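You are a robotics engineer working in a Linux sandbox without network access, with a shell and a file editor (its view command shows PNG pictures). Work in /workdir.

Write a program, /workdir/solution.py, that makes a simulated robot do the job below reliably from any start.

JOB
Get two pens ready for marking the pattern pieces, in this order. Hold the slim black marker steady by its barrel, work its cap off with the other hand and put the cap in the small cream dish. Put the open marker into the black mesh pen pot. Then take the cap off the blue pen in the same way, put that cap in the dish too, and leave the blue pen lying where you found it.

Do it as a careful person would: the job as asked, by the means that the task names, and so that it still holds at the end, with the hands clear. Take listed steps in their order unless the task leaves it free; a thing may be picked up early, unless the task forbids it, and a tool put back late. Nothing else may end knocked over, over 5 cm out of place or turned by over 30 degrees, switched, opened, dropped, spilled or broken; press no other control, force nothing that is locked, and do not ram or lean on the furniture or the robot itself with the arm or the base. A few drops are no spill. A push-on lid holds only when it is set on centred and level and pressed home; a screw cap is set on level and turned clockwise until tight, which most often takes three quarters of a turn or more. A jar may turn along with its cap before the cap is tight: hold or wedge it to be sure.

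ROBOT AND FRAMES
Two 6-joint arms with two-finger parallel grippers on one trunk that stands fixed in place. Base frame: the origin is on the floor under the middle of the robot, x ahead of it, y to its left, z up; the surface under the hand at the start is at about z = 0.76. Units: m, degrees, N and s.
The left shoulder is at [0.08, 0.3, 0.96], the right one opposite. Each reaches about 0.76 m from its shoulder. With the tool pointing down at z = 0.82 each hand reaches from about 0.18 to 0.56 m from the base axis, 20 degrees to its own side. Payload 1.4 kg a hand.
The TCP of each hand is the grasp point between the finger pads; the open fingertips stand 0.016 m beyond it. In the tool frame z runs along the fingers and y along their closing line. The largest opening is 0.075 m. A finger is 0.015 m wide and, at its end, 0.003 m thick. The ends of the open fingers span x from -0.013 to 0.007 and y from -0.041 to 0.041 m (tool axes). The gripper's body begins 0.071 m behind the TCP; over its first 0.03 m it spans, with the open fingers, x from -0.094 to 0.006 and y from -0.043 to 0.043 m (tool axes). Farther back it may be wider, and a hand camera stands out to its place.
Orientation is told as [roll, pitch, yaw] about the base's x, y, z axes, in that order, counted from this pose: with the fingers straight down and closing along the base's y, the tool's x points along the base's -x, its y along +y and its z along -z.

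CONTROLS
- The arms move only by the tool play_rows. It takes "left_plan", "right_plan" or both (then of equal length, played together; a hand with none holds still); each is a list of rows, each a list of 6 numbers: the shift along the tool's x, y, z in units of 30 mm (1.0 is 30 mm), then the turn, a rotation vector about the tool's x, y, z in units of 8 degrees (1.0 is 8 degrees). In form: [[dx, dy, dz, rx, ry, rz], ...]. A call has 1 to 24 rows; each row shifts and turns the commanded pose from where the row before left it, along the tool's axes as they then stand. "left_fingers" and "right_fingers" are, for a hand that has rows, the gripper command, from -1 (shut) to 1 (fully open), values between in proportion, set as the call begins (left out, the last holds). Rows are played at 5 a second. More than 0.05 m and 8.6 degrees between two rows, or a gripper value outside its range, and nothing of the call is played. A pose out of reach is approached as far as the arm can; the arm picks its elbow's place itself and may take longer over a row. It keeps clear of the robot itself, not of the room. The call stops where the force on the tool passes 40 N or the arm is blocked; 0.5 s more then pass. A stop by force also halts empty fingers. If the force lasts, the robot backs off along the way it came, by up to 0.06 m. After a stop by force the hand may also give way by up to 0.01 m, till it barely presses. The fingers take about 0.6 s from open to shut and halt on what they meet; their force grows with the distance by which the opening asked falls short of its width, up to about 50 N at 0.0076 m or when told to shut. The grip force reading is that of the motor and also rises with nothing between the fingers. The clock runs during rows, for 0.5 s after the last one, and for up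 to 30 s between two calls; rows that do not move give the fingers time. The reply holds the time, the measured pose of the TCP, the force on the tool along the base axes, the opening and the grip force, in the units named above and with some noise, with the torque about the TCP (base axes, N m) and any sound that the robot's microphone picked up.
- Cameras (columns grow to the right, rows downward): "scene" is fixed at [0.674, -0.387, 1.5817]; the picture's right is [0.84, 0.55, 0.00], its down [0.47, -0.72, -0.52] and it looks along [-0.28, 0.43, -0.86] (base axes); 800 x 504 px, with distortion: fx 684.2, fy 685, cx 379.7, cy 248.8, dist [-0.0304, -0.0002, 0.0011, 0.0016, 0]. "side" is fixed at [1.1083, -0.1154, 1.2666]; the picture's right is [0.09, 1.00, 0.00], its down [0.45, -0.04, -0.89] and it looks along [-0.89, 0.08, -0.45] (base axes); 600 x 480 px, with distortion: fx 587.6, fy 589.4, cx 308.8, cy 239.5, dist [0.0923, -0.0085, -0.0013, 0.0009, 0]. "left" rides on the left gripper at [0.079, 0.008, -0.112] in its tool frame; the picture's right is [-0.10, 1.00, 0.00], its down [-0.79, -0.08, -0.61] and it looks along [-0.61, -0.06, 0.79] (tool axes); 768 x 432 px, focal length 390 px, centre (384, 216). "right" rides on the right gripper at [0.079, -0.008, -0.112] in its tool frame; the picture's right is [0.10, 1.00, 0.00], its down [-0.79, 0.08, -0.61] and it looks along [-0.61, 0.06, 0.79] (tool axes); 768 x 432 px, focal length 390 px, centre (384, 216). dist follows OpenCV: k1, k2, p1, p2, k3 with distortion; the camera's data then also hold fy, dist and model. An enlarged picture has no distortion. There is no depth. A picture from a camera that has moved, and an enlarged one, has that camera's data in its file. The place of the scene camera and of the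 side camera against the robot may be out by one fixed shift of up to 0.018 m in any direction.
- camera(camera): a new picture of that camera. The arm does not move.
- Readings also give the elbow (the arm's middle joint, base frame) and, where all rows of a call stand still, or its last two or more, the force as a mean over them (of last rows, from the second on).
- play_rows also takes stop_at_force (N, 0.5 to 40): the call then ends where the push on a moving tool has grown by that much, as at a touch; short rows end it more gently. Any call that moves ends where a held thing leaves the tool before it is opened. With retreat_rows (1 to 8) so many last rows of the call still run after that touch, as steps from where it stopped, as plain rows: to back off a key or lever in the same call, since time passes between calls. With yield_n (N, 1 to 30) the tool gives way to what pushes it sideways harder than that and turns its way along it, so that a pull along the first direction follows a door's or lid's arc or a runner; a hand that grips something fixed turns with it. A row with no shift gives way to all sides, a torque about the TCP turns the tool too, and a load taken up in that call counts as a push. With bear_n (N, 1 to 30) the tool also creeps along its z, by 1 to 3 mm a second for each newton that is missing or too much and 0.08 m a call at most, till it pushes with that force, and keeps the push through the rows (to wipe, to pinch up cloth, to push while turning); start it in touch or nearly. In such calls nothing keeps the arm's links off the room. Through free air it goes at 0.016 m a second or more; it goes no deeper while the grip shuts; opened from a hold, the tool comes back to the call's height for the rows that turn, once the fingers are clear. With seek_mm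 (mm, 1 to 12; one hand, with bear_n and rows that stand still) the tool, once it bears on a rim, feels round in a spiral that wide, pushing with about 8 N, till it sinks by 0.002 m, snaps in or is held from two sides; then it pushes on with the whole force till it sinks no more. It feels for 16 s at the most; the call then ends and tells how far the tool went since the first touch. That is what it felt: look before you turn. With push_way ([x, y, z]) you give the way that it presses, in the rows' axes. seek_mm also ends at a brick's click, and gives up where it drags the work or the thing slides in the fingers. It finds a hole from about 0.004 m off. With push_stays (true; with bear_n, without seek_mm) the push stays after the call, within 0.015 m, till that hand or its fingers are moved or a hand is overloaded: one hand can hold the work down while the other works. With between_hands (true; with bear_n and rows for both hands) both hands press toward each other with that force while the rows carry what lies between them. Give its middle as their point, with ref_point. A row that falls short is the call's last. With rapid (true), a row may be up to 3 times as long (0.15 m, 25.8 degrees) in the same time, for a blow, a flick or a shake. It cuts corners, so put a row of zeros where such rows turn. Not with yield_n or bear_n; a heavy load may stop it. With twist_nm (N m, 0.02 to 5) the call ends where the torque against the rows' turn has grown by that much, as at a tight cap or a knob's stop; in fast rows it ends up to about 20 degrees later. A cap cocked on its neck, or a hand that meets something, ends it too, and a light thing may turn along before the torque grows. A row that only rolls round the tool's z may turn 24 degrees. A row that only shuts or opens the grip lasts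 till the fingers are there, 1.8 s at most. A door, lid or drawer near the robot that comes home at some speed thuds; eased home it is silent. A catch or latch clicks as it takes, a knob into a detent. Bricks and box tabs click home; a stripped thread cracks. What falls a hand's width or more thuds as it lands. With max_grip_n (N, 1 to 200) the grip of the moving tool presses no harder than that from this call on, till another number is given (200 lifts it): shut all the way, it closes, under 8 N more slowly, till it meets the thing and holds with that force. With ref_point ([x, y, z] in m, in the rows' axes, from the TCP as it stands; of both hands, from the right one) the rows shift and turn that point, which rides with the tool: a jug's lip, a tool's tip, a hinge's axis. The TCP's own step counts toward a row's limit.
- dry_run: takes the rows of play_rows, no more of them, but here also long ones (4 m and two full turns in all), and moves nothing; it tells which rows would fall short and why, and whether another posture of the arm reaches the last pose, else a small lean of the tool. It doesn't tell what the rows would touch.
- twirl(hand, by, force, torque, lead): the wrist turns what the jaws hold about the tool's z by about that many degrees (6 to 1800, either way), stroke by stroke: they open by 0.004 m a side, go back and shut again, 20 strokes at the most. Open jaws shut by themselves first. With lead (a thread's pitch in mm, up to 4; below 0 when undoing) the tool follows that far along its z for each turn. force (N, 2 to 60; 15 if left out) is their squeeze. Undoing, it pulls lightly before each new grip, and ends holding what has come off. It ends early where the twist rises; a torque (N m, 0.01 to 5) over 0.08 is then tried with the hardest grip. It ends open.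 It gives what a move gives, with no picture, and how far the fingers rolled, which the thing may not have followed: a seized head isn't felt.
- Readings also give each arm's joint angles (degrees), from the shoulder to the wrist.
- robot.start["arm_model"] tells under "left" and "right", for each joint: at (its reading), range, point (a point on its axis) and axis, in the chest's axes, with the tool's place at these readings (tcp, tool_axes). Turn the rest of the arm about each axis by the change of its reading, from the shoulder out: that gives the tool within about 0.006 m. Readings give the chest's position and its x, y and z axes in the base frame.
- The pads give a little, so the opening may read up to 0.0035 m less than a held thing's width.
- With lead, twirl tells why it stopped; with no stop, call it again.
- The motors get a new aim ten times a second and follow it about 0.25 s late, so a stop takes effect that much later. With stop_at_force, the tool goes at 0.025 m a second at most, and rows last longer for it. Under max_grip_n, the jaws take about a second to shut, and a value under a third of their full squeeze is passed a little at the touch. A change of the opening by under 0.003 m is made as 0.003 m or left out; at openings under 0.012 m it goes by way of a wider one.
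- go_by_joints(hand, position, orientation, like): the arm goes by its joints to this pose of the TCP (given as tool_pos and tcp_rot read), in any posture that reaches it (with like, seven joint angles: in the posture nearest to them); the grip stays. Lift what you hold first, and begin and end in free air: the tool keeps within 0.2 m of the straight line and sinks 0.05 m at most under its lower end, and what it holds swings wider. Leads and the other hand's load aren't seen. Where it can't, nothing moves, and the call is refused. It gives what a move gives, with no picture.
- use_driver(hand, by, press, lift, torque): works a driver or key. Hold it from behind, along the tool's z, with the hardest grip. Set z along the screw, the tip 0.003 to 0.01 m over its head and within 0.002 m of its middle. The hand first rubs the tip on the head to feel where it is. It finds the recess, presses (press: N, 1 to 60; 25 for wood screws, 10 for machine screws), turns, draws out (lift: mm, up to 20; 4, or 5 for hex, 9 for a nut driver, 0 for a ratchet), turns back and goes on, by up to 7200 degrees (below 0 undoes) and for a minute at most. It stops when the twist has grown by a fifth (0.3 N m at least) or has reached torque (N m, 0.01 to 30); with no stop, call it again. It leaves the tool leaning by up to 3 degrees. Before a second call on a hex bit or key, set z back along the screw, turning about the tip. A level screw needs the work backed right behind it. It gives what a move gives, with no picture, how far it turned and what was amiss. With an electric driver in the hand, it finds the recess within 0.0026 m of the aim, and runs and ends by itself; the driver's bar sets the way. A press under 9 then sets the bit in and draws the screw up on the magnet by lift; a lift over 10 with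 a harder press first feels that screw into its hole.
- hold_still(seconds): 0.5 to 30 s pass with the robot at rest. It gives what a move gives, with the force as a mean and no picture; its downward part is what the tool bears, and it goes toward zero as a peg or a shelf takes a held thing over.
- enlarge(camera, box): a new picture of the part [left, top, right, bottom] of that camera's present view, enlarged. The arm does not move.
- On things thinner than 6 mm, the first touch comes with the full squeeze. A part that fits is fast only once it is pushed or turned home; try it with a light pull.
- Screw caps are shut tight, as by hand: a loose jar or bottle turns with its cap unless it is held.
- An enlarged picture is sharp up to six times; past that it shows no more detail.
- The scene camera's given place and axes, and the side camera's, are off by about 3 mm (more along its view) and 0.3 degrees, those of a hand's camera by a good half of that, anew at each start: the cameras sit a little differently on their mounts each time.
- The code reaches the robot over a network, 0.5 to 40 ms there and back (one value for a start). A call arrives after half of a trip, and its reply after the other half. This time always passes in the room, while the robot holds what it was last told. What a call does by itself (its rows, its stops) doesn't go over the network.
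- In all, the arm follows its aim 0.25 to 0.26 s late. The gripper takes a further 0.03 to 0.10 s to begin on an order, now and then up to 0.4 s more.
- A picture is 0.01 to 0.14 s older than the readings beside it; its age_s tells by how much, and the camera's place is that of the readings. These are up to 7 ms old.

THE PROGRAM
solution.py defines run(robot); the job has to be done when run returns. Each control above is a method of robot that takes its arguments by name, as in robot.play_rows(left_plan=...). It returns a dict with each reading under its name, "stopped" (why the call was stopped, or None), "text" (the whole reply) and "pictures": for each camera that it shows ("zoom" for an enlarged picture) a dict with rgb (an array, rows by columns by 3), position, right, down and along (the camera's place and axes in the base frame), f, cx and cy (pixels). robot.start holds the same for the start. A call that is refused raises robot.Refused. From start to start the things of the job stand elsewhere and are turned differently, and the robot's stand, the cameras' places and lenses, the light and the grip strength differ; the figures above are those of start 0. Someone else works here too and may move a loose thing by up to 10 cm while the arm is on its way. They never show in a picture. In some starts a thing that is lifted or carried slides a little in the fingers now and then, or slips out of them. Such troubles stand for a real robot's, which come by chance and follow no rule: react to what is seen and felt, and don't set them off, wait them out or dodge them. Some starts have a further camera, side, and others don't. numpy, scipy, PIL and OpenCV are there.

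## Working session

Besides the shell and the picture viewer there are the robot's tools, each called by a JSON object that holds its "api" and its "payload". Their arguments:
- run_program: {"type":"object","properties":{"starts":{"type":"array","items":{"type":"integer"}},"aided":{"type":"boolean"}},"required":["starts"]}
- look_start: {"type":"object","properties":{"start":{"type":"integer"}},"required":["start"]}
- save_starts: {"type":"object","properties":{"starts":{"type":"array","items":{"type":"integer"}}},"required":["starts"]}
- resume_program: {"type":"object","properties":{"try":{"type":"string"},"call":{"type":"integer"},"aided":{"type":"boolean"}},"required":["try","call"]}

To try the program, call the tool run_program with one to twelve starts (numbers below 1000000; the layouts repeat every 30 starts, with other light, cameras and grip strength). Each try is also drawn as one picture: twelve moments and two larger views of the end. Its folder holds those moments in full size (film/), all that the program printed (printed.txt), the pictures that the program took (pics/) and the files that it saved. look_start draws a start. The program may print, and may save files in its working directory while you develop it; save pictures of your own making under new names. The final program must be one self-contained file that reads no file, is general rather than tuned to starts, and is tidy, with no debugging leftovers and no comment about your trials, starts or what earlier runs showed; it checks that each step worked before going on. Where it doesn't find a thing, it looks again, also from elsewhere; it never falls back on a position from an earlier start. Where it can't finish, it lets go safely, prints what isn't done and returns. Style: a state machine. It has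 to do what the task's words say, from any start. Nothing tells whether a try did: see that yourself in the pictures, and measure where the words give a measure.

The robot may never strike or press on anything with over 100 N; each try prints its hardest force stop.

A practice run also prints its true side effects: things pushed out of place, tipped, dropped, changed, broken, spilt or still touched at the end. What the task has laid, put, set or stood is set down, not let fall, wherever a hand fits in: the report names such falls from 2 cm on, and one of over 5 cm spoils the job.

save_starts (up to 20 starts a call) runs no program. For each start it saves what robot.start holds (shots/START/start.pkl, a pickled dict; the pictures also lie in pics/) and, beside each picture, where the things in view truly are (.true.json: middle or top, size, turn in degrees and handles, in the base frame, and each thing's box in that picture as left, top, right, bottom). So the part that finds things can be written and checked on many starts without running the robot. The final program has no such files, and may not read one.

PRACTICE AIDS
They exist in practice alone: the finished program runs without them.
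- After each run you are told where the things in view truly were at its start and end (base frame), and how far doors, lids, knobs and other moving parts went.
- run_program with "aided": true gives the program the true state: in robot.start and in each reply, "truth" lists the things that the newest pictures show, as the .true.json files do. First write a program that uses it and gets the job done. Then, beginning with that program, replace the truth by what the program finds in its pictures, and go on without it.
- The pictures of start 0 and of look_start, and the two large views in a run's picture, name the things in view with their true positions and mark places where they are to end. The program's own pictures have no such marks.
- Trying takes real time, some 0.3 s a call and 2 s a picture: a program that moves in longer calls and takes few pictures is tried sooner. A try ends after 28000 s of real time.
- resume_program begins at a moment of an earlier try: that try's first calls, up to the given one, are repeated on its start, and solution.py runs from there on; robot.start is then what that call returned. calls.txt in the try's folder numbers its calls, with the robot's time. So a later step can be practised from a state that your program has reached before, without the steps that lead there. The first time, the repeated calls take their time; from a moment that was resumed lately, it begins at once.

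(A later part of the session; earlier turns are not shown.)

View /workdir/dev/m0.png

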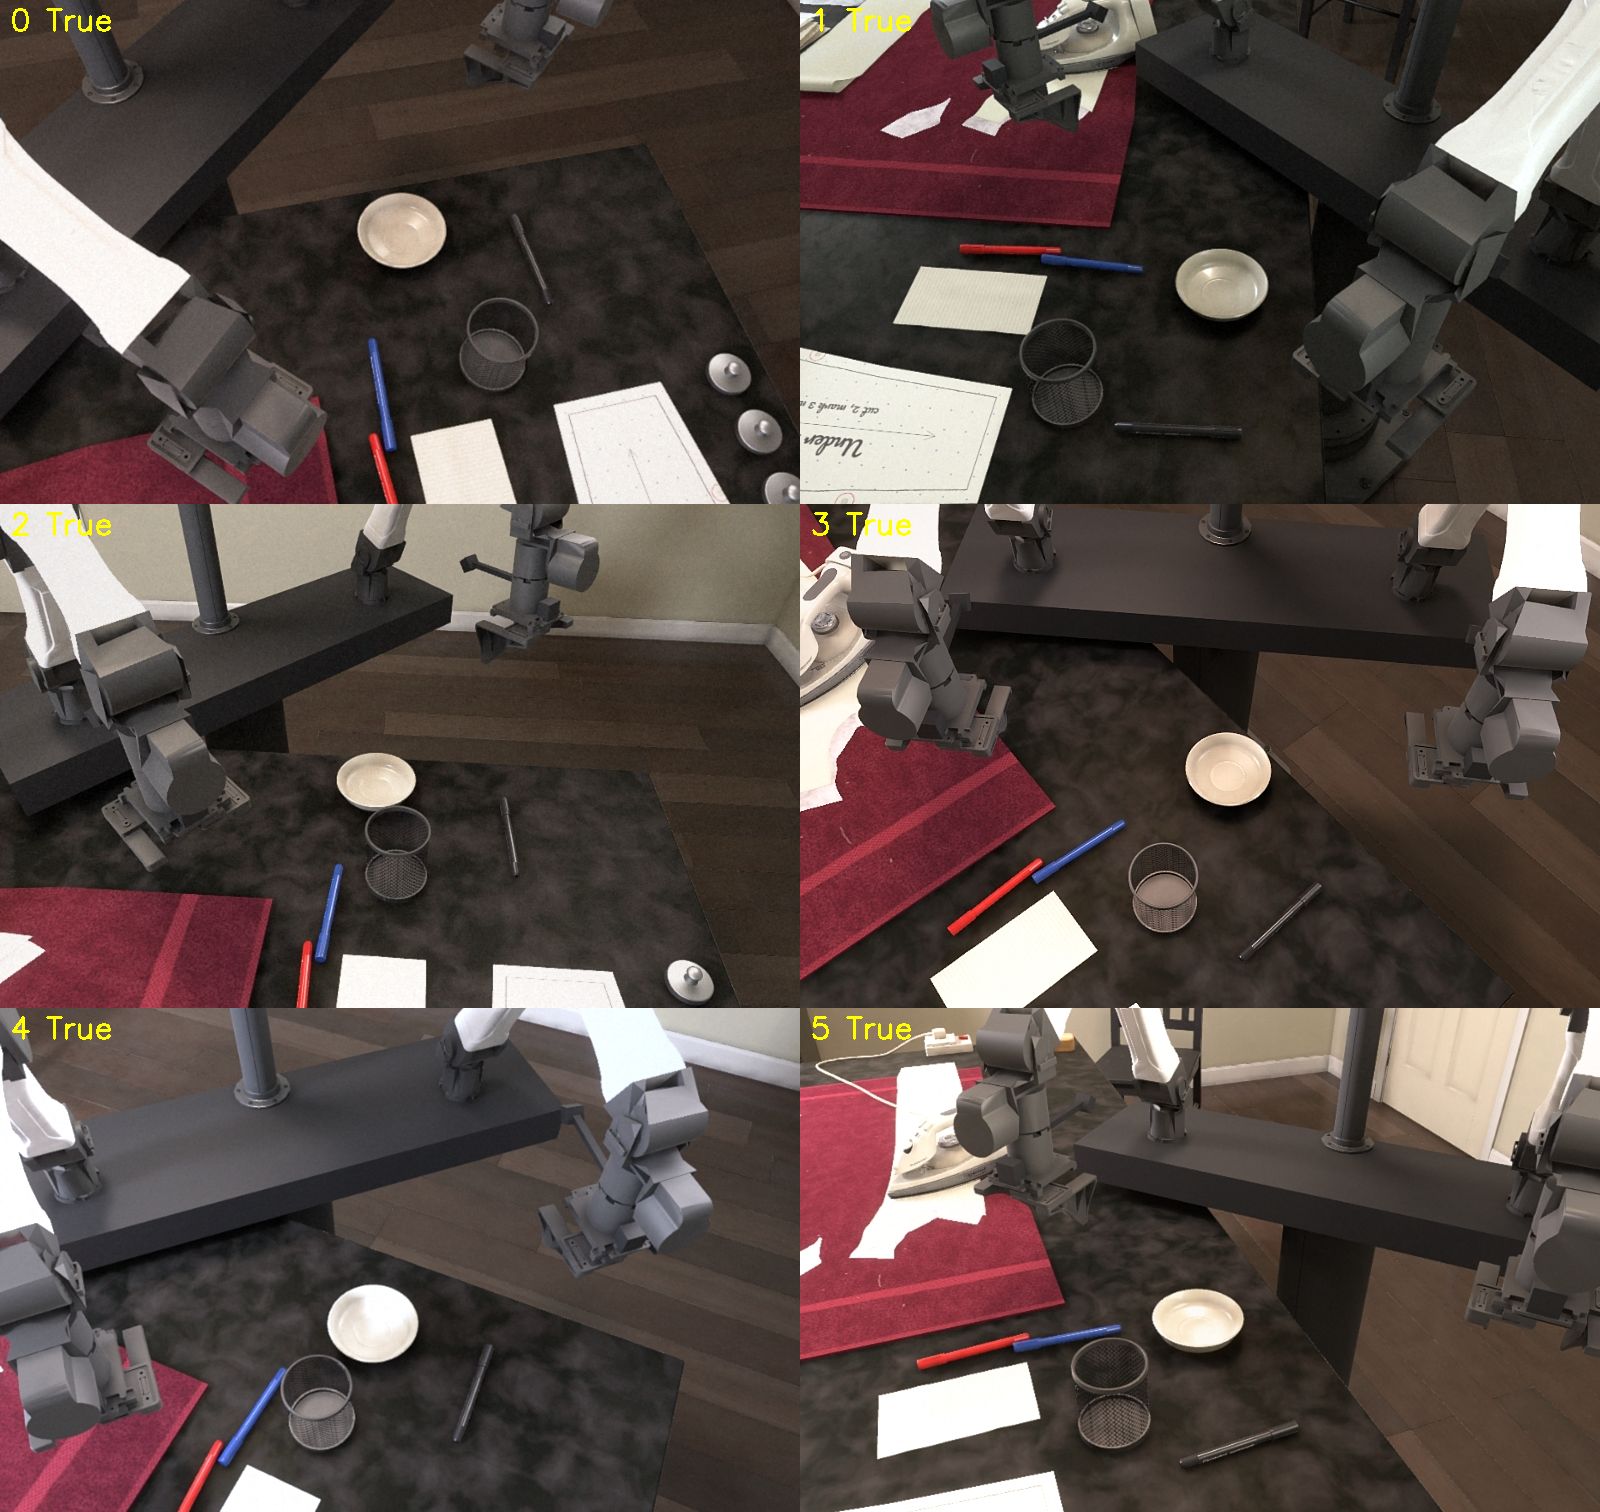

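View /workdir/dev/m6.png

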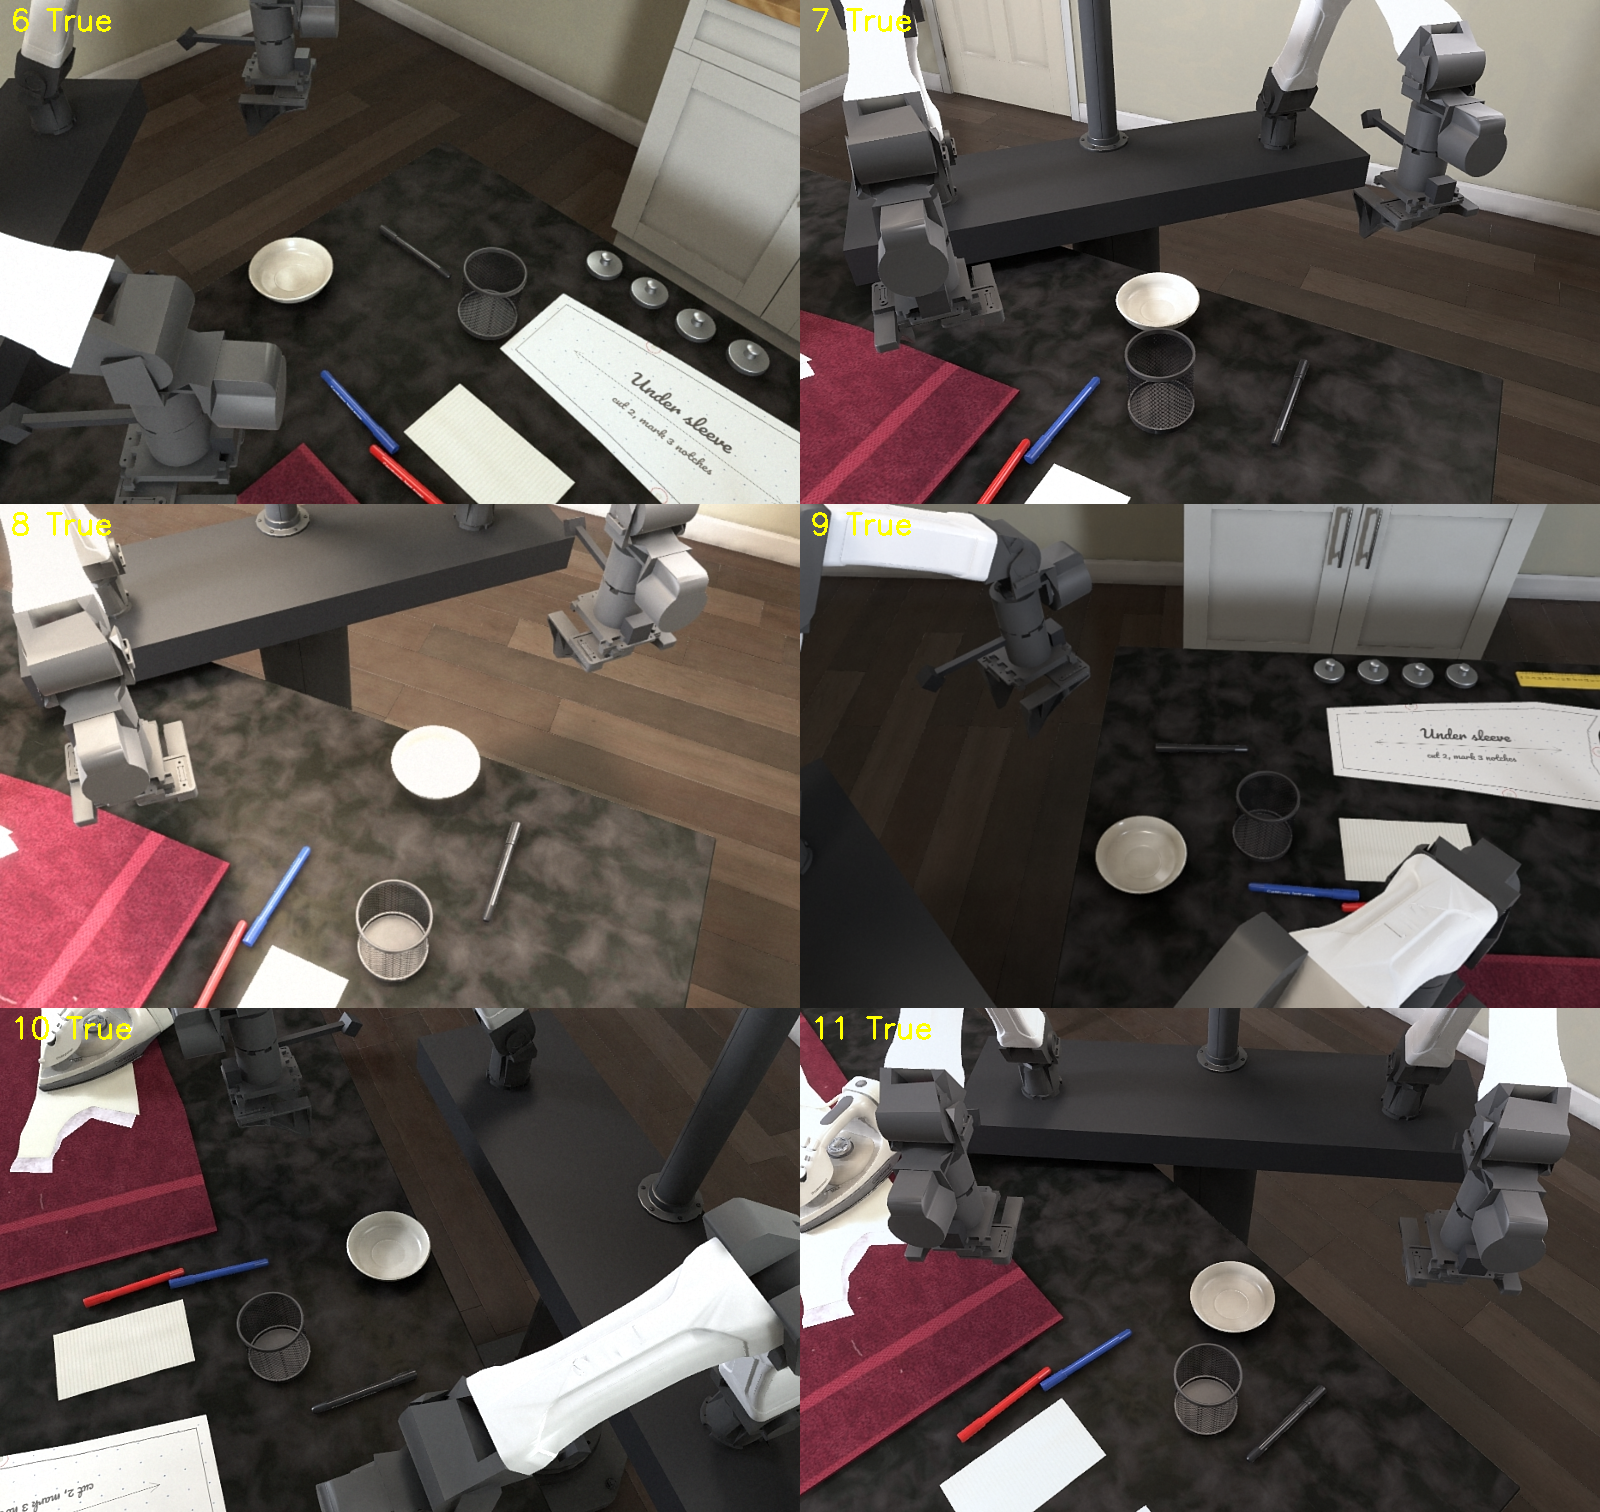

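View /workdir/dev/m12.png

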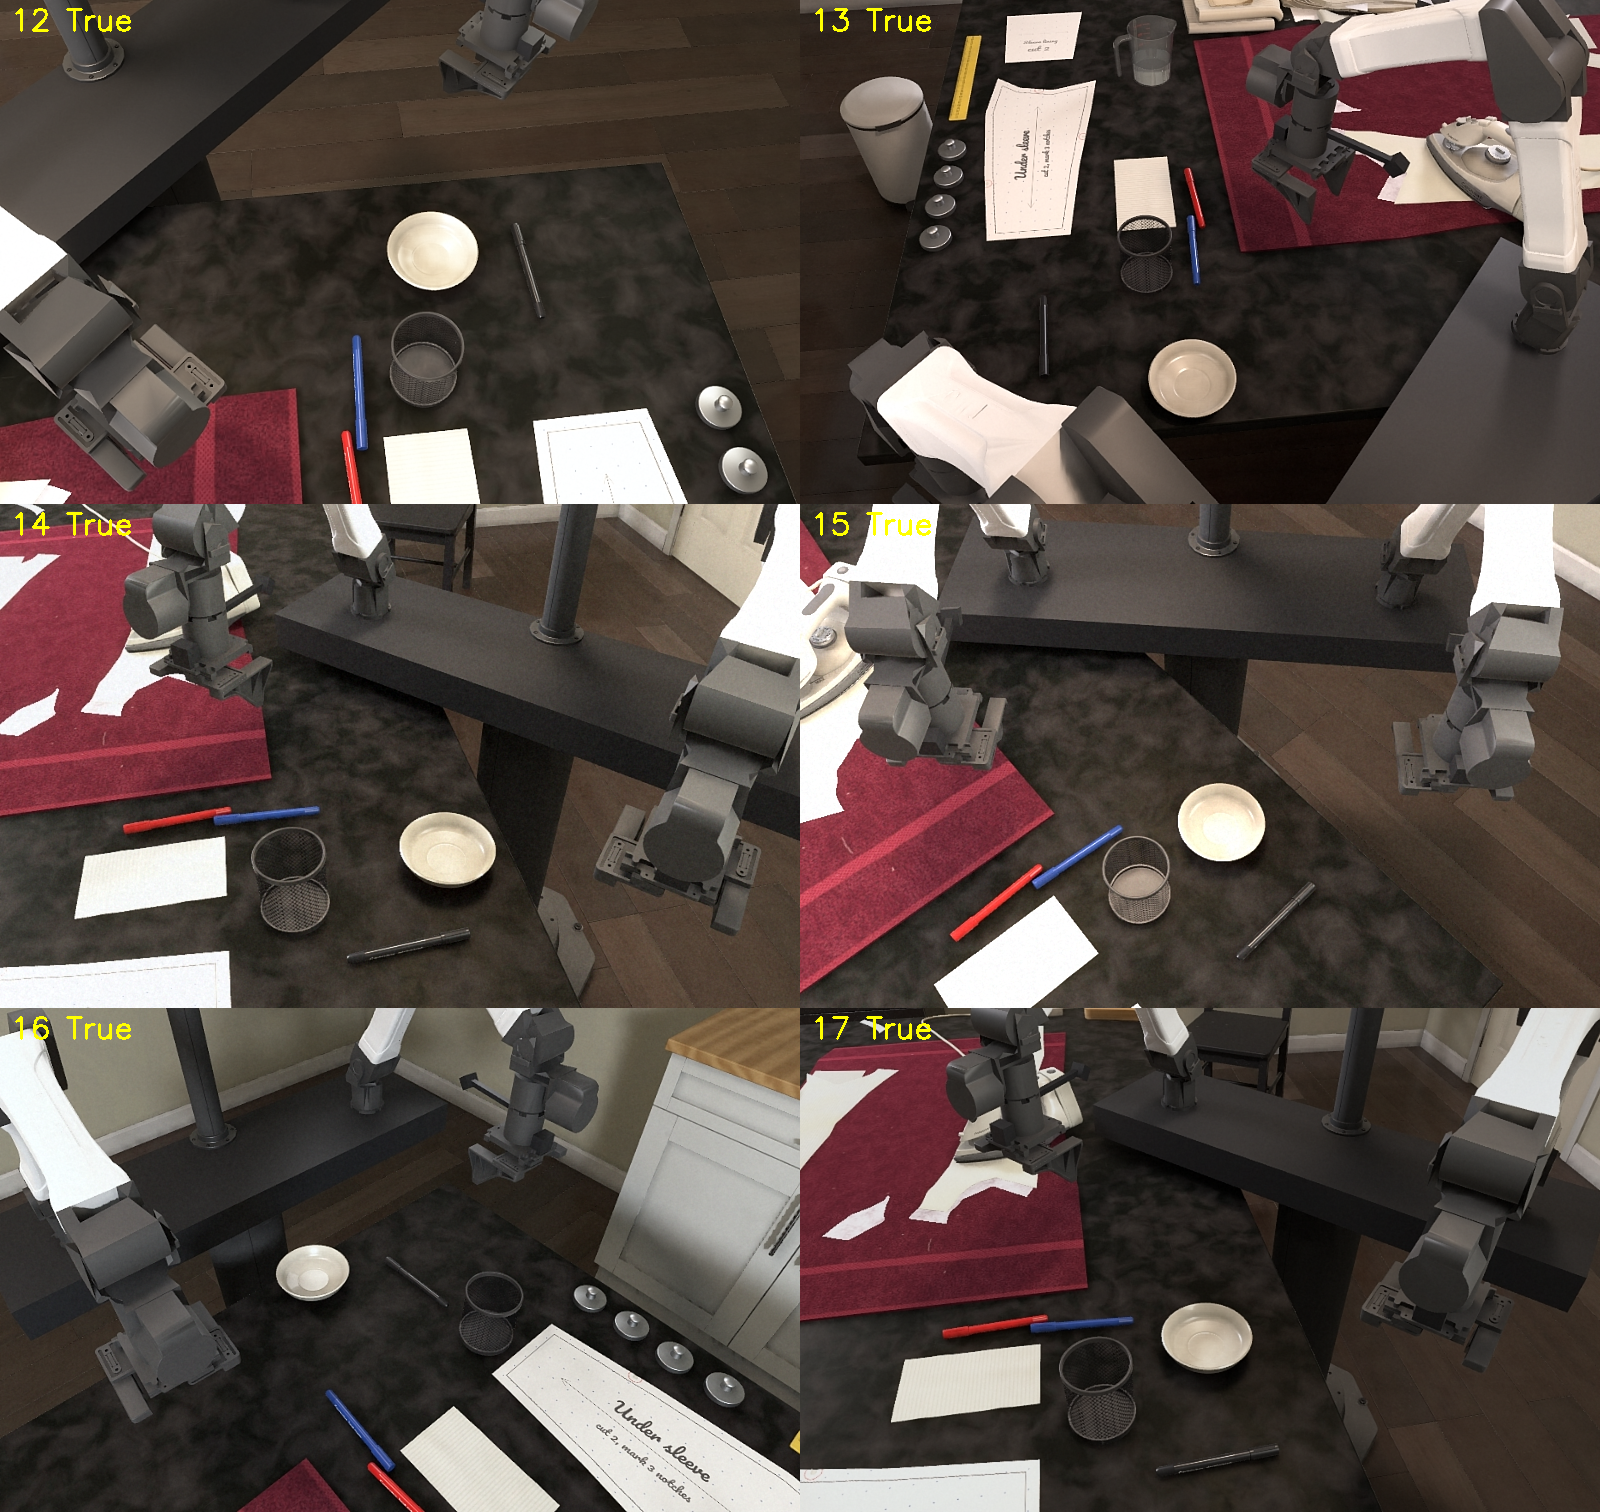

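```bash
cd /workdir; cat > dev/tab.py <<'E'
import json,pickle,glob,numpy as np
for s in range(20):
    t=json.load(open(f'shots/{s}/pics/000_scene.true.json'))['things']
    d=pickle.load(open(f'shots/{s}/start.pkl','rb'))
    o=[]
    for n in ['pattern marker','blue fabric pen','red fabric pen','button dish','pen pot']:
        for x in t:
            if x['name']==n: o.append(f"{n[:4]} {x['centre']} {x['yaw'] if 'pen ' not in n and 'dish' not in n else ''}")
    print(s,' '.join(o))
    print('     caps',[x['centre'][:2] for x in t if x['name']=='pen cap'],[x['size'] for x in t if x['name'] in('pattern marker','button dish','pen pot')], d['pictures']['scene']['position'], d['pictures']['scene']['f'],d['pictures'].get('side',{}).get('position'))
E
python3 dev/tab.py
```

```text
0 patt [0.587, 0.116, 0.766] -135.0 blue [0.512, -0.149, 0.766] -135.0 red  [0.586, -0.245, 0.766] -128.0 butt [0.418, 0.05, 0.776]  pen  [0.609, -0.04, 0.809] 
     caps [[0.551, -0.191], [0.544, 0.155], [0.629, -0.283]] [[0.011, 0.01, 0.135], [0.12, 0.117, 0.032], [0.08, 0.08, 0.098]] [ 0.674  -0.387   1.5817] 684.2 [ 1.1083 -0.1154  1.2666]
1 patt [0.551, 0.152, 0.766] -135.0 blue [0.477, -0.113, 0.766] -135.0 red  [0.55, -0.209, 0.766] -128.0 butt [0.378, 0.037, 0.776]  pen  [0.619, 0.038, 0.809] 
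     caps [[0.509, 0.191], [0.516, -0.156], [0.594, -0.247]] [[0.011, 0.01, 0.135], [0.12, 0.117, 0.032], [0.08, 0.08, 0.098]] [0.7897 0.4401 1.4559] 669.9 [ 1.3142 -0.4399  1.4124]
2 patt [0.622, 0.081, 0.766] -135.0 blue [0.548, -0.184, 0.766] -135.0 red  [0.621, -0.28, 0.766] -128.0 butt [0.424, -0.001, 0.776]  pen  [0.565, -0.087, 0.809] 
     caps [[0.587, -0.227], [0.579, 0.12], [0.665, -0.318]] [[0.011, 0.01, 0.135], [0.12, 0.117, 0.032], [0.08, 0.08, 0.098]] [ 0.9279 -0.4259  1.421 ] 597.0 [1.1373 0.132  1.2584]
3 patt [0.587, 0.116, 0.766] -135.0 blue [0.512, -0.149, 0.766] -135.0 red  [0.586, -0.245, 0.766] -128.0 butt [0.38, 0.037, 0.776]  pen  [0.574, -0.03, 0.809] 
     caps [[0.551, -0.191], [0.544, 0.155], [0.629, -0.283]] [[0.011, 0.01, 0.135], [0.12, 0.117, 0.032], [0.08, 0.08, 0.098]] [0.859  0.0193 1.5863] 653.1 [ 1.0645 -0.3584  1.1378]
4 patt [0.516, 0.116, 0.766] -135.0 blue [0.442, -0.149, 0.766] -135.0 red  [0.515, -0.245, 0.766] -128.0 butt [0.383, 0.03, 0.776]  pen  [0.48, -0.074, 0.809] 
     caps [[0.481, -0.191], [0.559, -0.283], [0.473, 0.155]] [[0.011, 0.01, 0.135], [0.12, 0.117, 0.032], [0.08, 0.08, 0.098]] [ 0.8338 -0.1298  1.5771] 684.2 [ 1.4365 -0.2602  1.2282]
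5 patt [0.587, 0.046, 0.766] -135.0 blue [0.512, -0.219, 0.766] -135.0 red  [0.586, -0.315, 0.766] -128.0 butt [0.427, -0.074, 0.776]  pen  [0.615, -0.093, 0.809] 
     caps [[0.551, -0.262], [0.629, -0.353], [0.544, 0.085]] [[0.011, 0.01, 0.135], [0.12, 0.117, 0.032], [0.08, 0.08, 0.098]] [1.0616 0.2068 1.3652] 673.3 [ 1.4661 -0.4062  1.2292]
6 patt [0.657, 0.116, 0.766] -135.0 blue [0.583, -0.149, 0.766] -135.0 red  [0.656, -0.245, 0.766] -128.0 butt [0.477, 0.059, 0.776]  pen  [0.757, 0.004, 0.809] 
     caps [[0.622, -0.191], [0.615, 0.155], [0.7, -0.283]] [[0.011, 0.01, 0.135], [0.12, 0.117, 0.032], [0.08, 0.08, 0.098]] [ 0.6294 -0.5707  1.5089] 663.3 [1.5013 0.1722 1.4244]
7 patt [0.551, 0.081, 0.766] -135.0 blue [0.477, -0.184, 0.766] -135.0 red  [0.55, -0.28, 0.766] -128.0 butt [0.332, -0.02, 0.776]  pen  [0.501, -0.071, 0.809] 
     caps [[0.516, -0.227], [0.594, -0.318], [0.509, 0.12]] [[0.011, 0.01, 0.135], [0.12, 0.117, 0.032], [0.08, 0.08, 0.098]] [ 1.0096 -0.234   1.3972] 643.7 [0.9978 0.4492 1.1068]
8 patt [0.622, 0.081, 0.766] -135.0 blue [0.548, -0.184, 0.766] -135.0 red  [0.621, -0.28, 0.766] -128.0 butt [0.45, 0.065, 0.776]  pen  [0.661, -0.08, 0.809] 
     caps [[0.587, -0.227], [0.579, 0.12], [0.665, -0.318]] [[0.011, 0.01, 0.135], [0.12, 0.117, 0.032], [0.08, 0.08, 0.098]] [ 0.9264 -0.1977  1.5508] 684.2 [1.0956 0.2776 1.2418]
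9 patt [0.622, 0.152, 0.766] -135.0 blue [0.548, -0.113, 0.766] -135.0 red  [0.621, -0.209, 0.766] -128.0 butt [0.42, 0.058, 0.776]  pen  [0.573, -0.019, 0.809] 
     caps [[0.579, 0.191], [0.587, -0.156], [0.665, -0.247]] [[0.011, 0.01, 0.135], [0.12, 0.117, 0.032], [0.08, 0.08, 0.098]] [ 0.1334 -0.3466  1.5716] 684.2 [ 1.044  -0.3365  1.2612]
10 patt [0.433, 0.097, 0.766] -90.0 blue [0.567, -0.143, 0.766] -90.0 red  [0.687, -0.159, 0.766] -83.0 butt [0.33, -0.096, 0.776]  pen  [0.52, 0.009, 0.809] 
     caps [[0.375, 0.095], [0.625, -0.145], [0.745, -0.155]] [[0.011, 0.01, 0.135], [0.12, 0.117, 0.032], [0.08, 0.08, 0.098]] [0.5244 0.4365 1.6012] 684.2 [1.0969 0.1931 1.2728]
11 patt [0.587, 0.116, 0.766] -135.0 blue [0.512, -0.149, 0.766] -135.0 red  [0.586, -0.245, 0.766] -128.0 butt [0.41, 0.041, 0.776]  pen  [0.569, 0.014, 0.809] 
     caps [[0.551, -0.191], [0.544, 0.155], [0.629, -0.283]] [[0.011, 0.01, 0.135], [0.12, 0.117, 0.032], [0.08, 0.08, 0.098]] [0.9059 0.0152 1.55  ] 636.2 [ 1.4569 -0.068   1.3417]
12 patt [0.622, 0.152, 0.766] -135.0 blue [0.548, -0.113, 0.766] -135.0 red  [0.621, -0.209, 0.766] -128.0 butt [0.508, 0.087, 0.776]  pen  [0.598, -0.051, 0.809] 
     caps [[0.579, 0.191], [0.587, -0.156], [0.665, -0.247]] [[0.011, 0.01, 0.135], [0.12, 0.117, 0.032], [0.08, 0.08, 0.098]] [ 0.7467 -0.3223  1.5799] 684.2 [ 1.4786 -0.2985  1.17  ]
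13 patt [0.622, 0.081, 0.766] -135.0 blue [0.548, -0.184, 0.766] -135.0 red  [0.621, -0.28, 0.766] -128.0 butt [0.397, 0.01, 0.776]  pen  [0.577, -0.1, 0.809] 
     caps [[0.587, -0.227], [0.579, 0.12], [0.665, -0.318]] [[0.011, 0.01, 0.135], [0.12, 0.117, 0.032], [0.08, 0.08, 0.098]] [0.137  0.3601 1.5811] 648.8 [ 1.0551 -0.4727  1.1144]
14 patt [0.551, 0.081, 0.766] -135.0 blue [0.477, -0.184, 0.766] -135.0 red  [0.55, -0.28, 0.766] -128.0 butt [0.413, 0.055, 0.776]  pen  [0.576, -0.059, 0.809] 
     caps [[0.516, -0.227], [0.594, -0.318], [0.509, 0.12]] [[0.011, 0.01, 0.135], [0.12, 0.117, 0.032], [0.08, 0.08, 0.098]] [0.9338 0.2981 1.4342] 674.7 [ 1.0786 -0.3601  1.1292]
15 patt [0.587, 0.116, 0.766] -135.0 blue [0.512, -0.149, 0.766] -135.0 red  [0.586, -0.245, 0.766] -128.0 butt [0.457, 0.04, 0.776]  pen  [0.563, -0.062, 0.809] 
     caps [[0.551, -0.191], [0.544, 0.155], [0.629, -0.283]] [[0.011, 0.01, 0.135], [0.12, 0.117, 0.032], [0.08, 0.08, 0.098]] [0.8648 0.0116 1.5873] 643.3 [ 0.8047 -0.6143  1.2172]
16 patt [0.433, 0.097, 0.766] -90.0 blue [0.567, -0.143, 0.766] -90.0 red  [0.687, -0.159, 0.766] -83.0 butt [0.315, -0.03, 0.776]  pen  [0.575, 0.107, 0.809] 
     caps [[0.375, 0.095], [0.625, -0.145], [0.745, -0.155]] [[0.011, 0.01, 0.135], [0.12, 0.117, 0.032], [0.08, 0.08, 0.098]] [ 0.8755 -0.3678  1.4714] 558.7 [0.9159 0.5547 1.1477]
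17 patt [0.622, 0.152, 0.766] -135.0 blue [0.548, -0.113, 0.766] -135.0 red  [0.621, -0.209, 0.766] -128.0 butt [0.484, 0.048, 0.776]  pen  [0.647, 0.005, 0.809] 
     caps [[0.579, 0.191], [0.587, -0.156], [0.665, -0.247]] [[0.011, 0.01, 0.135], [0.12, 0.117, 0.032], [0.08, 0.08, 0.098]] [0.9621 0.3482 1.3964] 612.9 [ 1.4101 -0.3784  1.3248]
18 patt [0.587, 0.116, 0.766] -135.0 blue [0.512, -0.149, 0.766] -135.0 red  [0.586, -0.245, 0.766] -128.0 butt [0.425, 0.057, 0.776]  pen  [0.639, -0.013, 0.809] 
     caps [[0.551, -0.191], [0.544, 0.155], [0.629, -0.283]] [[0.011, 0.01, 0.135], [0.12, 0.117, 0.032], [0.08, 0.08, 0.098]] [ 0.9885 -0.2573  1.4092] 664.2 [0.9209 0.512  1.1971]
19 patt [0.587, 0.116, 0.766] -135.0 blue [0.512, -0.149, 0.766] -135.0 red  [0.586, -0.245, 0.766] -128.0 butt [0.441, -0.011, 0.776]  pen  [0.612, -0.007, 0.809] 
     caps [[0.551, -0.191], [0.544, 0.155], [0.629, -0.283]] [[0.011, 0.01, 0.135], [0.12, 0.117, 0.032], [0.08, 0.08, 0.098]] [0.8982 0.3959 1.3952] 641.8 [ 1.0653 -0.2612  1.2751]
```

```bash
cd /workdir; cat > dev/kin.py <<'E'
import numpy as np
from scipy.spatial.transform import Rotation as Rot
DOWN=np.diag([-1.,1.,-1.])
def rpy_to_R(r): return Rot.from_euler('xyz',r,degrees=True).as_matrix()@DOWN
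def R_to_rpy(R): return Rot.from_matrix(R@DOWN).as_euler('xyz',degrees=True)
def rv(v):
    a=np.linalg.norm(v)
    if a<1e-12: return np.eye(3)
    k=np.asarray(v)/a; K=np.array([[0,-k[2],k[1]],[k[2],0,-k[0]],[-k[1],k[0],0]])
    return np.eye(3)+np.sin(a)*K+(1-np.cos(a))*K@K
IDX=[0,1,3,4,5,6]
class Kin:
    def __init__(s,m,chest):
        s.at=np.radians(np.array(m['at'])[IDX]); s.rng=np.radians(np.array(m['range'])[IDX])
        s.pt=np.array(m['point'])[IDX]+chest; s.ax=np.array(m['axis'])[IDX]; s.ax/=np.linalg.norm(s.ax,axis=1)[:,None]
        s.tcp=np.array(m['tcp'])+chest
        u,_,vt=np.linalg.svd(np.array(m['tool_axes']).T); s.R=u@vt
    def fk(s,q,full=False):
        R=np.eye(3); t=np.zeros(3); P=[];A=[]
        for i in range(6):
            P.append(R@s.pt[i]+t); A.append(R@s.ax[i])
            Ri=rv(s.ax[i]*(q[i]-s.at[i])); t=t+R@(s.pt[i]-Ri@s.pt[i]); R=R@Ri
        if full: return R@s.tcp+t,R@s.R,np.array(P),np.array(A)
        return R@s.tcp+t,R@s.R
    def ik(s,p,R,q0=None):
        q=(s.at if q0 is None else q0).copy()
        for it in range(80):
            pp,RR,P,A=s.fk(q,True)
            e=np.r_[p-pp,0.2*Rot.from_matrix(R@RR.T).as_rotvec()]
            if np.linalg.norm(e)<1e-5: break
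            J=np.vstack([np.cross(A,pp-P).T,0.2*A.T])
            d=np.linalg.solve(J.T@J+1e-5*np.eye(6),J.T@e); d*=min(1,0.4/np.abs(d).max())
            q=np.clip(q+d,s.rng[:,0],s.rng[:,1])
        return q,np.linalg.norm(e)
E
python3 - <<'E'
import sys; sys.path.insert(0,'dev')
from kin import *
import pickle
np.set_printoptions(precision=4,suppress=True)
for s in range(4):
  d=pickle.load(open(f'shots/{s}/start.pkl','rb'))
  for h in ('left','right'):
    k=Kin(d['arm_model'][h],np.array(d['chest position']))
    p,R,P,A=k.fk(np.radians([0,0,90,0,90,0]),True)
    print(h,d['chest position'],d[h+'_tool_pos'],d[h+'_joint angles'],p); 
    if s==0: print(R);print(P);print(A)
    c=d['pictures'][h]; Rt=rpy_to_R(d[h+'_tcp_rot'])
    print(Rt.T@(c['position']-d[h+'_tool_pos']), Rt.T@c['right'],Rt.T@c['down'],Rt.T@c['along'],c['f'])
E
cat > solution.py <<'E'
import pickle, os, sys, time
import numpy as np
def run(robot):
    print(os.getcwd(), os.listdir('.'), os.path.exists('/workdir/dev/kin.py'), os.cpu_count())
    log=[robot.start]
    def c(n,**k):
        try:
            r=getattr(robot,n)(**k)
        except robot.Refused as e:
            print(n,k,'REFUSED',e); return
        print('==',n,k,[x for x in r.keys()], list(r.get('pictures',{}).keys())); print(r['text']); log.append(r); return r
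    c('enlarge',camera='scene',box=[460,205,620,315])
    c('enlarge',camera='scene',box=[300,330,480,460])
    c('enlarge',camera='side',box=[0,80,240,280])
    c('play_rows',left_plan=[[-1,-1,0,0,0,0]]*3)
    c('play_rows',left_plan=[[0,0,0,0,0,0]]*3,left_fingers=-1)
    c('play_rows',left_plan=[[0,0,0,0,0,0]]*3,left_fingers=0)
    c('hold_still',seconds=1)
    c('dry_run',left_plan=[[-10,0,0,0,0,0]])
    c('go_by_joints',hand='left',position=[0.54,0.16,0.84],orientation=[0,-20,-42])
    c('camera',camera='left')
    c('enlarge',camera='left',box=[192,108,576,324])
    c('camera',camera='side')
    c('camera',camera='scene')
    pickle.dump(log,open('log.pkl','wb'))
E
```

```text
left [-0.0001, -0.0002, 0.9601] [0.3978, 0.3011, 0.8857] [0.0, 26.7, 0.0, 93.1, 60.0, 90.4, -0.2] [0.5652 0.2997 1.2401]
[[ 0.      0.0001  1.    ]
 [-0.      1.     -0.0001]
 [-1.     -0.      0.    ]]
[[0.0599 0.2998 0.9192]
 [0.0799 0.2998 0.9601]
 [0.0799 0.2998 1.224 ]
 [0.3249 0.2998 1.2841]
 [0.3989 0.2998 1.3236]
 [0.4342 0.2998 1.2841]]
[[ 0.      0.     -1.    ]
 [ 0.0001  1.      0.    ]
 [ 0.0001  1.      0.    ]
 [ 0.0001  1.      0.    ]
 [-0.      0.      1.    ]
 [-1.      0.0001 -0.    ]]
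[ 0.0789  0.0078 -0.1112] [-0.0969  0.9953 -0.0001] [-0.7876 -0.0768 -0.6114] [-0.6086 -0.059   0.7912] 390.1
right [-0.0001, -0.0002, 0.9601] [0.3986, -0.3019, 0.8848] [-0.1, 26.7, 0.0, 93.3, 59.5, 90.4, -0.3] [ 0.5652 -0.3003  1.2401]
[[ 0.0001 -0.      1.    ]
 [ 0.0001  1.      0.    ]
 [-1.      0.0001  0.0001]]
[[ 0.0599 -0.3002  0.9192]
 [ 0.0799 -0.3002  0.9601]
 [ 0.0799 -0.3002  1.2241]
 [ 0.3249 -0.3002  1.2841]
 [ 0.3989 -0.3002  1.3236]
 [ 0.4342 -0.3002  1.2841]]
[[ 0.      0.      1.    ]
 [ 0.      1.      0.    ]
 [ 0.      1.      0.    ]
 [ 0.      1.     -0.    ]
 [ 0.0001 -0.     -1.    ]
 [ 1.     -0.      0.0001]]
[ 0.0787 -0.0087 -0.1118] [ 0.0975  0.9953 -0.0005] [-0.7875  0.0769 -0.6116] [-0.6087  0.06    0.791 ] 390.1
left [-0.0001, 0.0001, 0.9599] [0.397, 0.3029, 0.8857] [-0.3, 26.7, 0.0, 93.1, 60.1, 90.3, -0.3] [0.5652 0.3001 1.2399]
[ 0.0788  0.0075 -0.1114] [-0.0982  0.9952 -0.0011] [-0.7869 -0.0783 -0.6122] [-0.6093 -0.0592  0.7907] 390.1
right [-0.0001, 0.0001, 0.9599] [0.3976, -0.3032, 0.8846] [-0.3, 26.7, 0.0, 93.3, 59.7, 90.4, -0.3] [ 0.5652 -0.2999  1.2399]
[ 0.0799 -0.0076 -0.1121] [ 0.0973  0.9953 -0.0001] [-0.7864  0.0769 -0.6128] [-0.6099  0.0597  0.7902] 390.1
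left [-0.0001, -0.0, 0.9601] [0.3939, 0.3016, 0.8888] [-0.2, 26.6, 0.0, 92.7, 61.5, 90.0, -0.3] [0.5652 0.3    1.2401]
[ 0.0794  0.0078 -0.1114] [-0.0971  0.9953  0.    ] [-0.7862 -0.0766 -0.6131] [-0.6102 -0.0596  0.7901] 390.1
right [-0.0001, -0.0, 0.9601] [0.3978, -0.3032, 0.8847] [-0.3, 26.7, 0.0, 93.3, 59.7, 90.4, -0.2] [ 0.5651 -0.3     1.24  ]
[ 0.0781 -0.0072 -0.1116] [ 0.0983  0.9951 -0.0009] [-0.7863  0.0772 -0.6129] [-0.6099  0.061   0.7901] 390.1
left [0.0, -0.0001, 0.96] [0.3938, 0.3009, 0.8916] [0.3, 26.5, 0.0, 92.2, 62.1, 90.7, -0.3] [0.5653 0.2999 1.24  ]
[ 0.0787  0.0077 -0.1114] [-0.0984  0.9951  0.0011] [-0.7868 -0.0772 -0.6124] [-0.6094 -0.0612  0.7906] 390.1
right [0.0, -0.0001, 0.96] [0.3968, -0.3, 0.8844] [0.2, 26.8, 0.0, 93.3, 60.0, 90.4, -0.3] [ 0.5653 -0.3001  1.24  ]
[ 0.08   -0.0079 -0.1118] [0.0957 0.9954 0.0017] [-0.7869  0.0768 -0.6122] [-0.6096  0.0572  0.7907] 390.1
```

{"api": "run_program", "payload": {"starts": [0], "aided": true}}

```text
start 0: the program ran to its end; ended at 7 s after 13 calls; force stops 0; side effects: none; picture: runs/002_start0/film.png
truly, at the start (base frame, m): pattern marker middle [0.587, 0.116, 0.766], turned -135.0 degrees; button dish middle [0.418, 0.05, 0.776], turned -64.0 degrees; pen pot middle [0.609, -0.04, 0.809], turned -73.0 degrees; blue fabric pen middle [0.512, -0.149, 0.766], turned -135.0 degrees; pen cap middle [0.551, -0.191, 0.766], turned -135.0 degrees; red fabric pen middle [0.586, -0.245, 0.766], turned -128.0 degrees; pen cap middle [0.544, 0.155, 0.766], turned -135.0 degrees; pen cap middle [0.629, -0.283, 0.766], turned -128.0 degrees; pocket welt piece middle [0.672, -0.205, 0.761], its own corners [[0.644, -0.106, 0.76], [0.573, -0.177, 0.76], [0.7, -0.304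, 0.761], [0.771, -0.233, 0.76]], 100% lying open; steam iron middle [0.212, -0.614, 0.829], turned 164.0 degrees; interfacing offcut middle [0.544, -0.634, 0.766], its own corners [[0.537, -0.597, 0.766], [0.483, -0.653, 0.767], [0.559, -0.661, 0.766], [0.619, -0.645, 0.766]], 100% lying open
truly, at the end (base frame, m): pattern marker middle [0.587, 0.116, 0.766], turned -135.0 degrees; button dish middle [0.418, 0.05, 0.776], turned -64.0 degrees; pen pot middle [0.609, -0.04, 0.809], turned -73.0 degrees; blue fabric pen middle [0.512, -0.149, 0.766], turned -135.0 degrees; pen cap middle [0.544, 0.155, 0.766], turned -135.0 degrees; pen cap middle [0.551, -0.191, 0.766], turned -135.0 degrees; red fabric pen middle [0.586, -0.245, 0.766], turned -128.0 degrees; pen cap middle [0.629, -0.283, 0.766], turned -128.0 degrees; pocket welt piece middle [0.672, -0.205, 0.761], its own corners [[0.644, -0.106, 0.76], [0.573, -0.177, 0.76], [0.7, -0.304, 0.761], [0.771, -0.233, 0.76]], 100% lying open; pattern weight middle [0.866, 0.103, 0.775], turned -135.0 degrees; steam iron middle [0.212, -0.614, 0.829], turned 164.0 degrees; interfacing offcut middle [0.544, -0.634, 0.766], its own corners [[0.537, -0.597, 0.766], [0.483, -0.653, 0.767], [0.559, -0.661, 0.766], [0.619, -0.645, 0.766]], 100% lying open; pattern weight middle [0.921, 0.051, 0.775], turned -115.0 degrees
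gles: [10.7, 51.8, 0.0, 51.0, 77.1, 90.3, 10.3]
left_elbow: [0.283, 0.258, 1.1231]
right_tool_pos: [0.3986, -0.302, 0.8848]
right_tcp_rot: [-0.5, -0.5, 0.2]
right_wrist_force: [0.2, 0.1, -0.5]
right_mean force: [0.17, -0.21, -0.13]
right_ft_torque: [0.01, 0.01, 0.03]
right_gripper_width: 0.0749
right_grasp_force: 0.1
right_joint angles: [-0.1, 26.7, 0.0, 93.3, 59.5, 90.5, -0.3]
right_elbow: [0.198, -0.2999, 1.196]
chest position: [-0.0001, -0.0002, 0.9601]
chest axes: [[1.0, 0.0, 0.0], [0.0, 1.0, 0.0], [0.0, 0.0, 1.0]]
== dry_run {'left_plan': [[-10, 0, 0, 0, 0, 0]]} ['stopped', 'text', 'left hand would fall short', 'truth', 'pictures'] []
left hand would fall short: row 1 (row 1: joint 4 at its end (1 is at the shoulder); short by 0.272 m and 0.0 degrees; no clear posture reaches the last pose from here)
== go_by_joints {'hand': 'left', 'position': [0.54, 0.16, 0.84], 'orientation': [0, -20, -42]} ['stopped', 'text', 'time_s', 'left_tool_pos', 'left_tcp_rot', 'left_wrist_force', 'left_ft_torque', 'left_gripper_width', 'left_grasp_force', 'left_joint angles', 'left_elbow', 'right_tool_pos', 'right_tcp_rot', 'right_wrist_force', 'right_ft_torque', 'right_gripper_width', 'right_grasp_force', 'right_joint angles', 'right_elbow', 'chest position', 'chest axes', 'truth', 'pictures'] []
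time_s: 6.6
left_tool_pos: [0.5392, 0.1612, 0.8352]
left_tcp_rot: [0.0, -19.4, -41.9]
left_wrist_force: [10.5, -2.6, -0.8]
left_ft_torque: [0.01, 0.03, 0.09]
left_gripper_width: 0.038
left_grasp_force: 0.1
left_joint angles: [15.5, 48.8, 0.0, 68.0, 45.7, 81.5, -25.1]
left_elbow: [0.2711, 0.2421, 1.1339]
right_tool_pos: [0.3987, -0.3021, 0.8848]
right_tcp_rot: [-0.5, -0.5, 0.1]
right_wrist_force: [0.6, -0.6, -0.9]
right_ft_torque: [-0.04, 0.0, 0.01]
right_gripper_width: 0.0749
right_grasp_force: 0.1
right_joint angles: [-0.1, 26.7, 0.0, 93.3, 59.5, 90.5, -0.3]
right_elbow: [0.198, -0.2999, 1.196]
chest position: [-0.0001, -0.0002, 0.9601]
chest axes: [[1.0, 0.0, 0.0], [0.0, 1.0, 0.0], [0.0, 0.0, 1.0]]
== camera {'camera': 'left'} ['stopped', 'text', 'taken', 'truth', 'pictures'] ['left']
taken
== enlarge {'camera': 'left', 'box': [192, 108, 576, 324]} ['stopped', 'text', '2.00 times; it has an f, cx and cy of its own', 'truth', 'pictures'] ['zoom']
2.00 times; it has an f, cx and cy of its own
== camera {'camera': 'side'} ['stopped', 'text', 'taken', 'truth', 'pictures'] ['side']
taken
== camera {'camera': 'scene'} ['stopped', 'text', 'taken', 'truth', 'pictures'] ['scene']
taken
```

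```bash
cd /workdir; ls runs/002_start0 runs/002_start0/*/; grep -v -E '^right|^chest|elbow' runs/002_start0/printed.txt | cut -c1-330 | head -60; cat runs/002_start0/calls.txt | cut -c1-200
```

```text
runs/002_start0:
calls.txt
film
film.png
log.pkl
pics
printed.txt
solution.py

runs/002_start0/film/:
00_0s.png
01_0s.png
02_6s.png
03_6s.png
04_6s.png
05_6s.png
06_7s.png
07_7s.png
08_7s.png
09_7s.png
10_7s.png
11_7s.png

runs/002_start0/pics/:
000_left.json
000_left.png
000_right.json
000_right.png
000_scene.json
000_scene.png
000_side.json
000_side.png
001_zoom.json
001_zoom.png
002_zoom.json
002_zoom.png
003_zoom.json
003_zoom.png
011_left.json
011_left.png
012_zoom.json
012_zoom.png
013_side.json
013_side.png
014_scene.json
014_scene.png
/workdir/runs/002_start0 ['.link', 'solution.py', 'printed.txt', 'pics'] True 2
== enlarge {'camera': 'scene', 'box': [460, 205, 620, 315]} ['stopped', 'text', '4.59 times; it has an f, cx and cy of its own', 'truth', 'pictures'] ['zoom']
4.59 times; it has an f, cx and cy of its own
== enlarge {'camera': 'scene', 'box': [300, 330, 480, 460]} ['stopped', 'text', '3.88 times; it has an f, cx and cy of its own', 'truth', 'pictures'] ['zoom']
3.88 times; it has an f, cx and cy of its own
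== enlarge {'camera': 'side', 'box': [0, 80, 240, 280]} ['stopped', 'text', '2.42 times; it has an f, cx and cy of its own', 'truth', 'pictures'] ['zoom']
2.42 times; it has an f, cx and cy of its own
time_s: 1.3
left_tool_pos: [0.4886, 0.2119, 0.8882]
left_tcp_rot: [0.1, -0.8, -0.4]
left_wrist_force: [-11.3, 1.0, -2.5]
left_ft_torque: [-0.03, -0.06, -0.08]
left_gripper_width: 0.0749
left_grasp_force: 0.1
left_joint angles: [10.7, 51.1, 0.0, 51.8, 76.3, 90.2, 10.3]
left joints allow a turn about the tool's z of: [130.0, -110.0]
time_s: 2.8
left_tool_pos: [0.4892, 0.2115, 0.8863]
left_tcp_rot: [0.2, -0.6, -0.4]
left_wrist_force: [2.1, -0.2, 1.0]
left_mean force: [-1.68, 0.59, -0.02]
left_ft_torque: [-0.01, 0.02, -0.05]
left_gripper_width: 0.0
left_grasp_force: 38.9
left_joint angles: [10.7, 51.5, 0.0, 51.5, 76.4, 90.3, 10.3]
left joints allow a turn about the tool's z of: [130.0, -110.0]
time_s: 4.1
left_tool_pos: [0.4883, 0.2118, 0.8875]
left_tcp_rot: [0.2, -0.2, -0.5]
left_wrist_force: [-6.0, 1.6, -0.6]
left_mean force: [-6.38, 1.72, -0.8]
left_ft_torque: [-0.01, -0.04, 0.01]
left_gripper_width: 0.038
left_grasp_force: 0.1
left_joint angles: [10.7, 51.8, 0.0, 51.0, 77.1, 90.3, 10.3]
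left joints allow a turn about the tool's z of: [130.0, -110.0]
time_s: 5.6
left_tool_pos: [0.4883, 0.2118, 0.8875]
left_tcp_rot: [0.2, -0.2, -0.5]
left_wrist_force: [-6.0, 1.1, -1.8]
left_mean force: [-6.25, 1.58, -1.03]
left_ft_torque: [-0.01, 0.02, -0.01]
left_gripper_width: 0.038
left_grasp_force: 0.1
left_joint angles: [10.7, 51.8, 0.0, 51.0, 77.1, 90.3, 10.3]
== dry_run {'left_plan': [[-10, 0, 0, 0, 0, 0]]} ['stopped', 'text', 'left hand would fall short', 'truth', 'pictures'] []
left hand would fall short: row 1 (row 1: joint 4 at its end (1 is at the shoulder); short by 0.272 m and 0.0 degrees; no clear posture reaches the last pose from here)
time_s: 6.6
left_tool_pos: [0.5392, 0.1612, 0.8352]
left_tcp_rot: [0.0, -19.4, -41.9]
left_wrist_force: [10.5, -2.6, -0.8]
left_ft_torque: [0.01, 0.03, 0.09]
left_gripper_width: 0.038
left_grasp_force: 0.1
left_joint angles: [15.5, 48.8, 0.0, 68.0, 45.7, 81.5, -25.1]
== camera {'camera': 'left'} ['stopped', 'text', 'taken', 'truth', 'pictures'] ['left']
taken
== enlarge {'camera': 'left', 'box': [192, 108, 576, 324]} ['stopped', 'text', '2.00 times; it has an f, cx and cy of its own', 'truth', 'pictures'] ['zoom']
2.00 times; it has an f, cx and cy of its own
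== camera {'camera': 'side'} ['stopped', 'text', 'taken', 'truth', 'pictures'] ['side']
1 0.1 s enlarge
2 0.1 s enlarge
3 0.1 s enlarge
4 1.3 s play_rows
5 2.8 s play_rows
6 4.1 s play_rows
7 5.6 s hold_still
8 5.6 s dry_run
9 6.6 s go_by_joints
10 6.6 s camera
11 6.6 s enlarge
12 6.6 s camera
13 6.7 s camera
```

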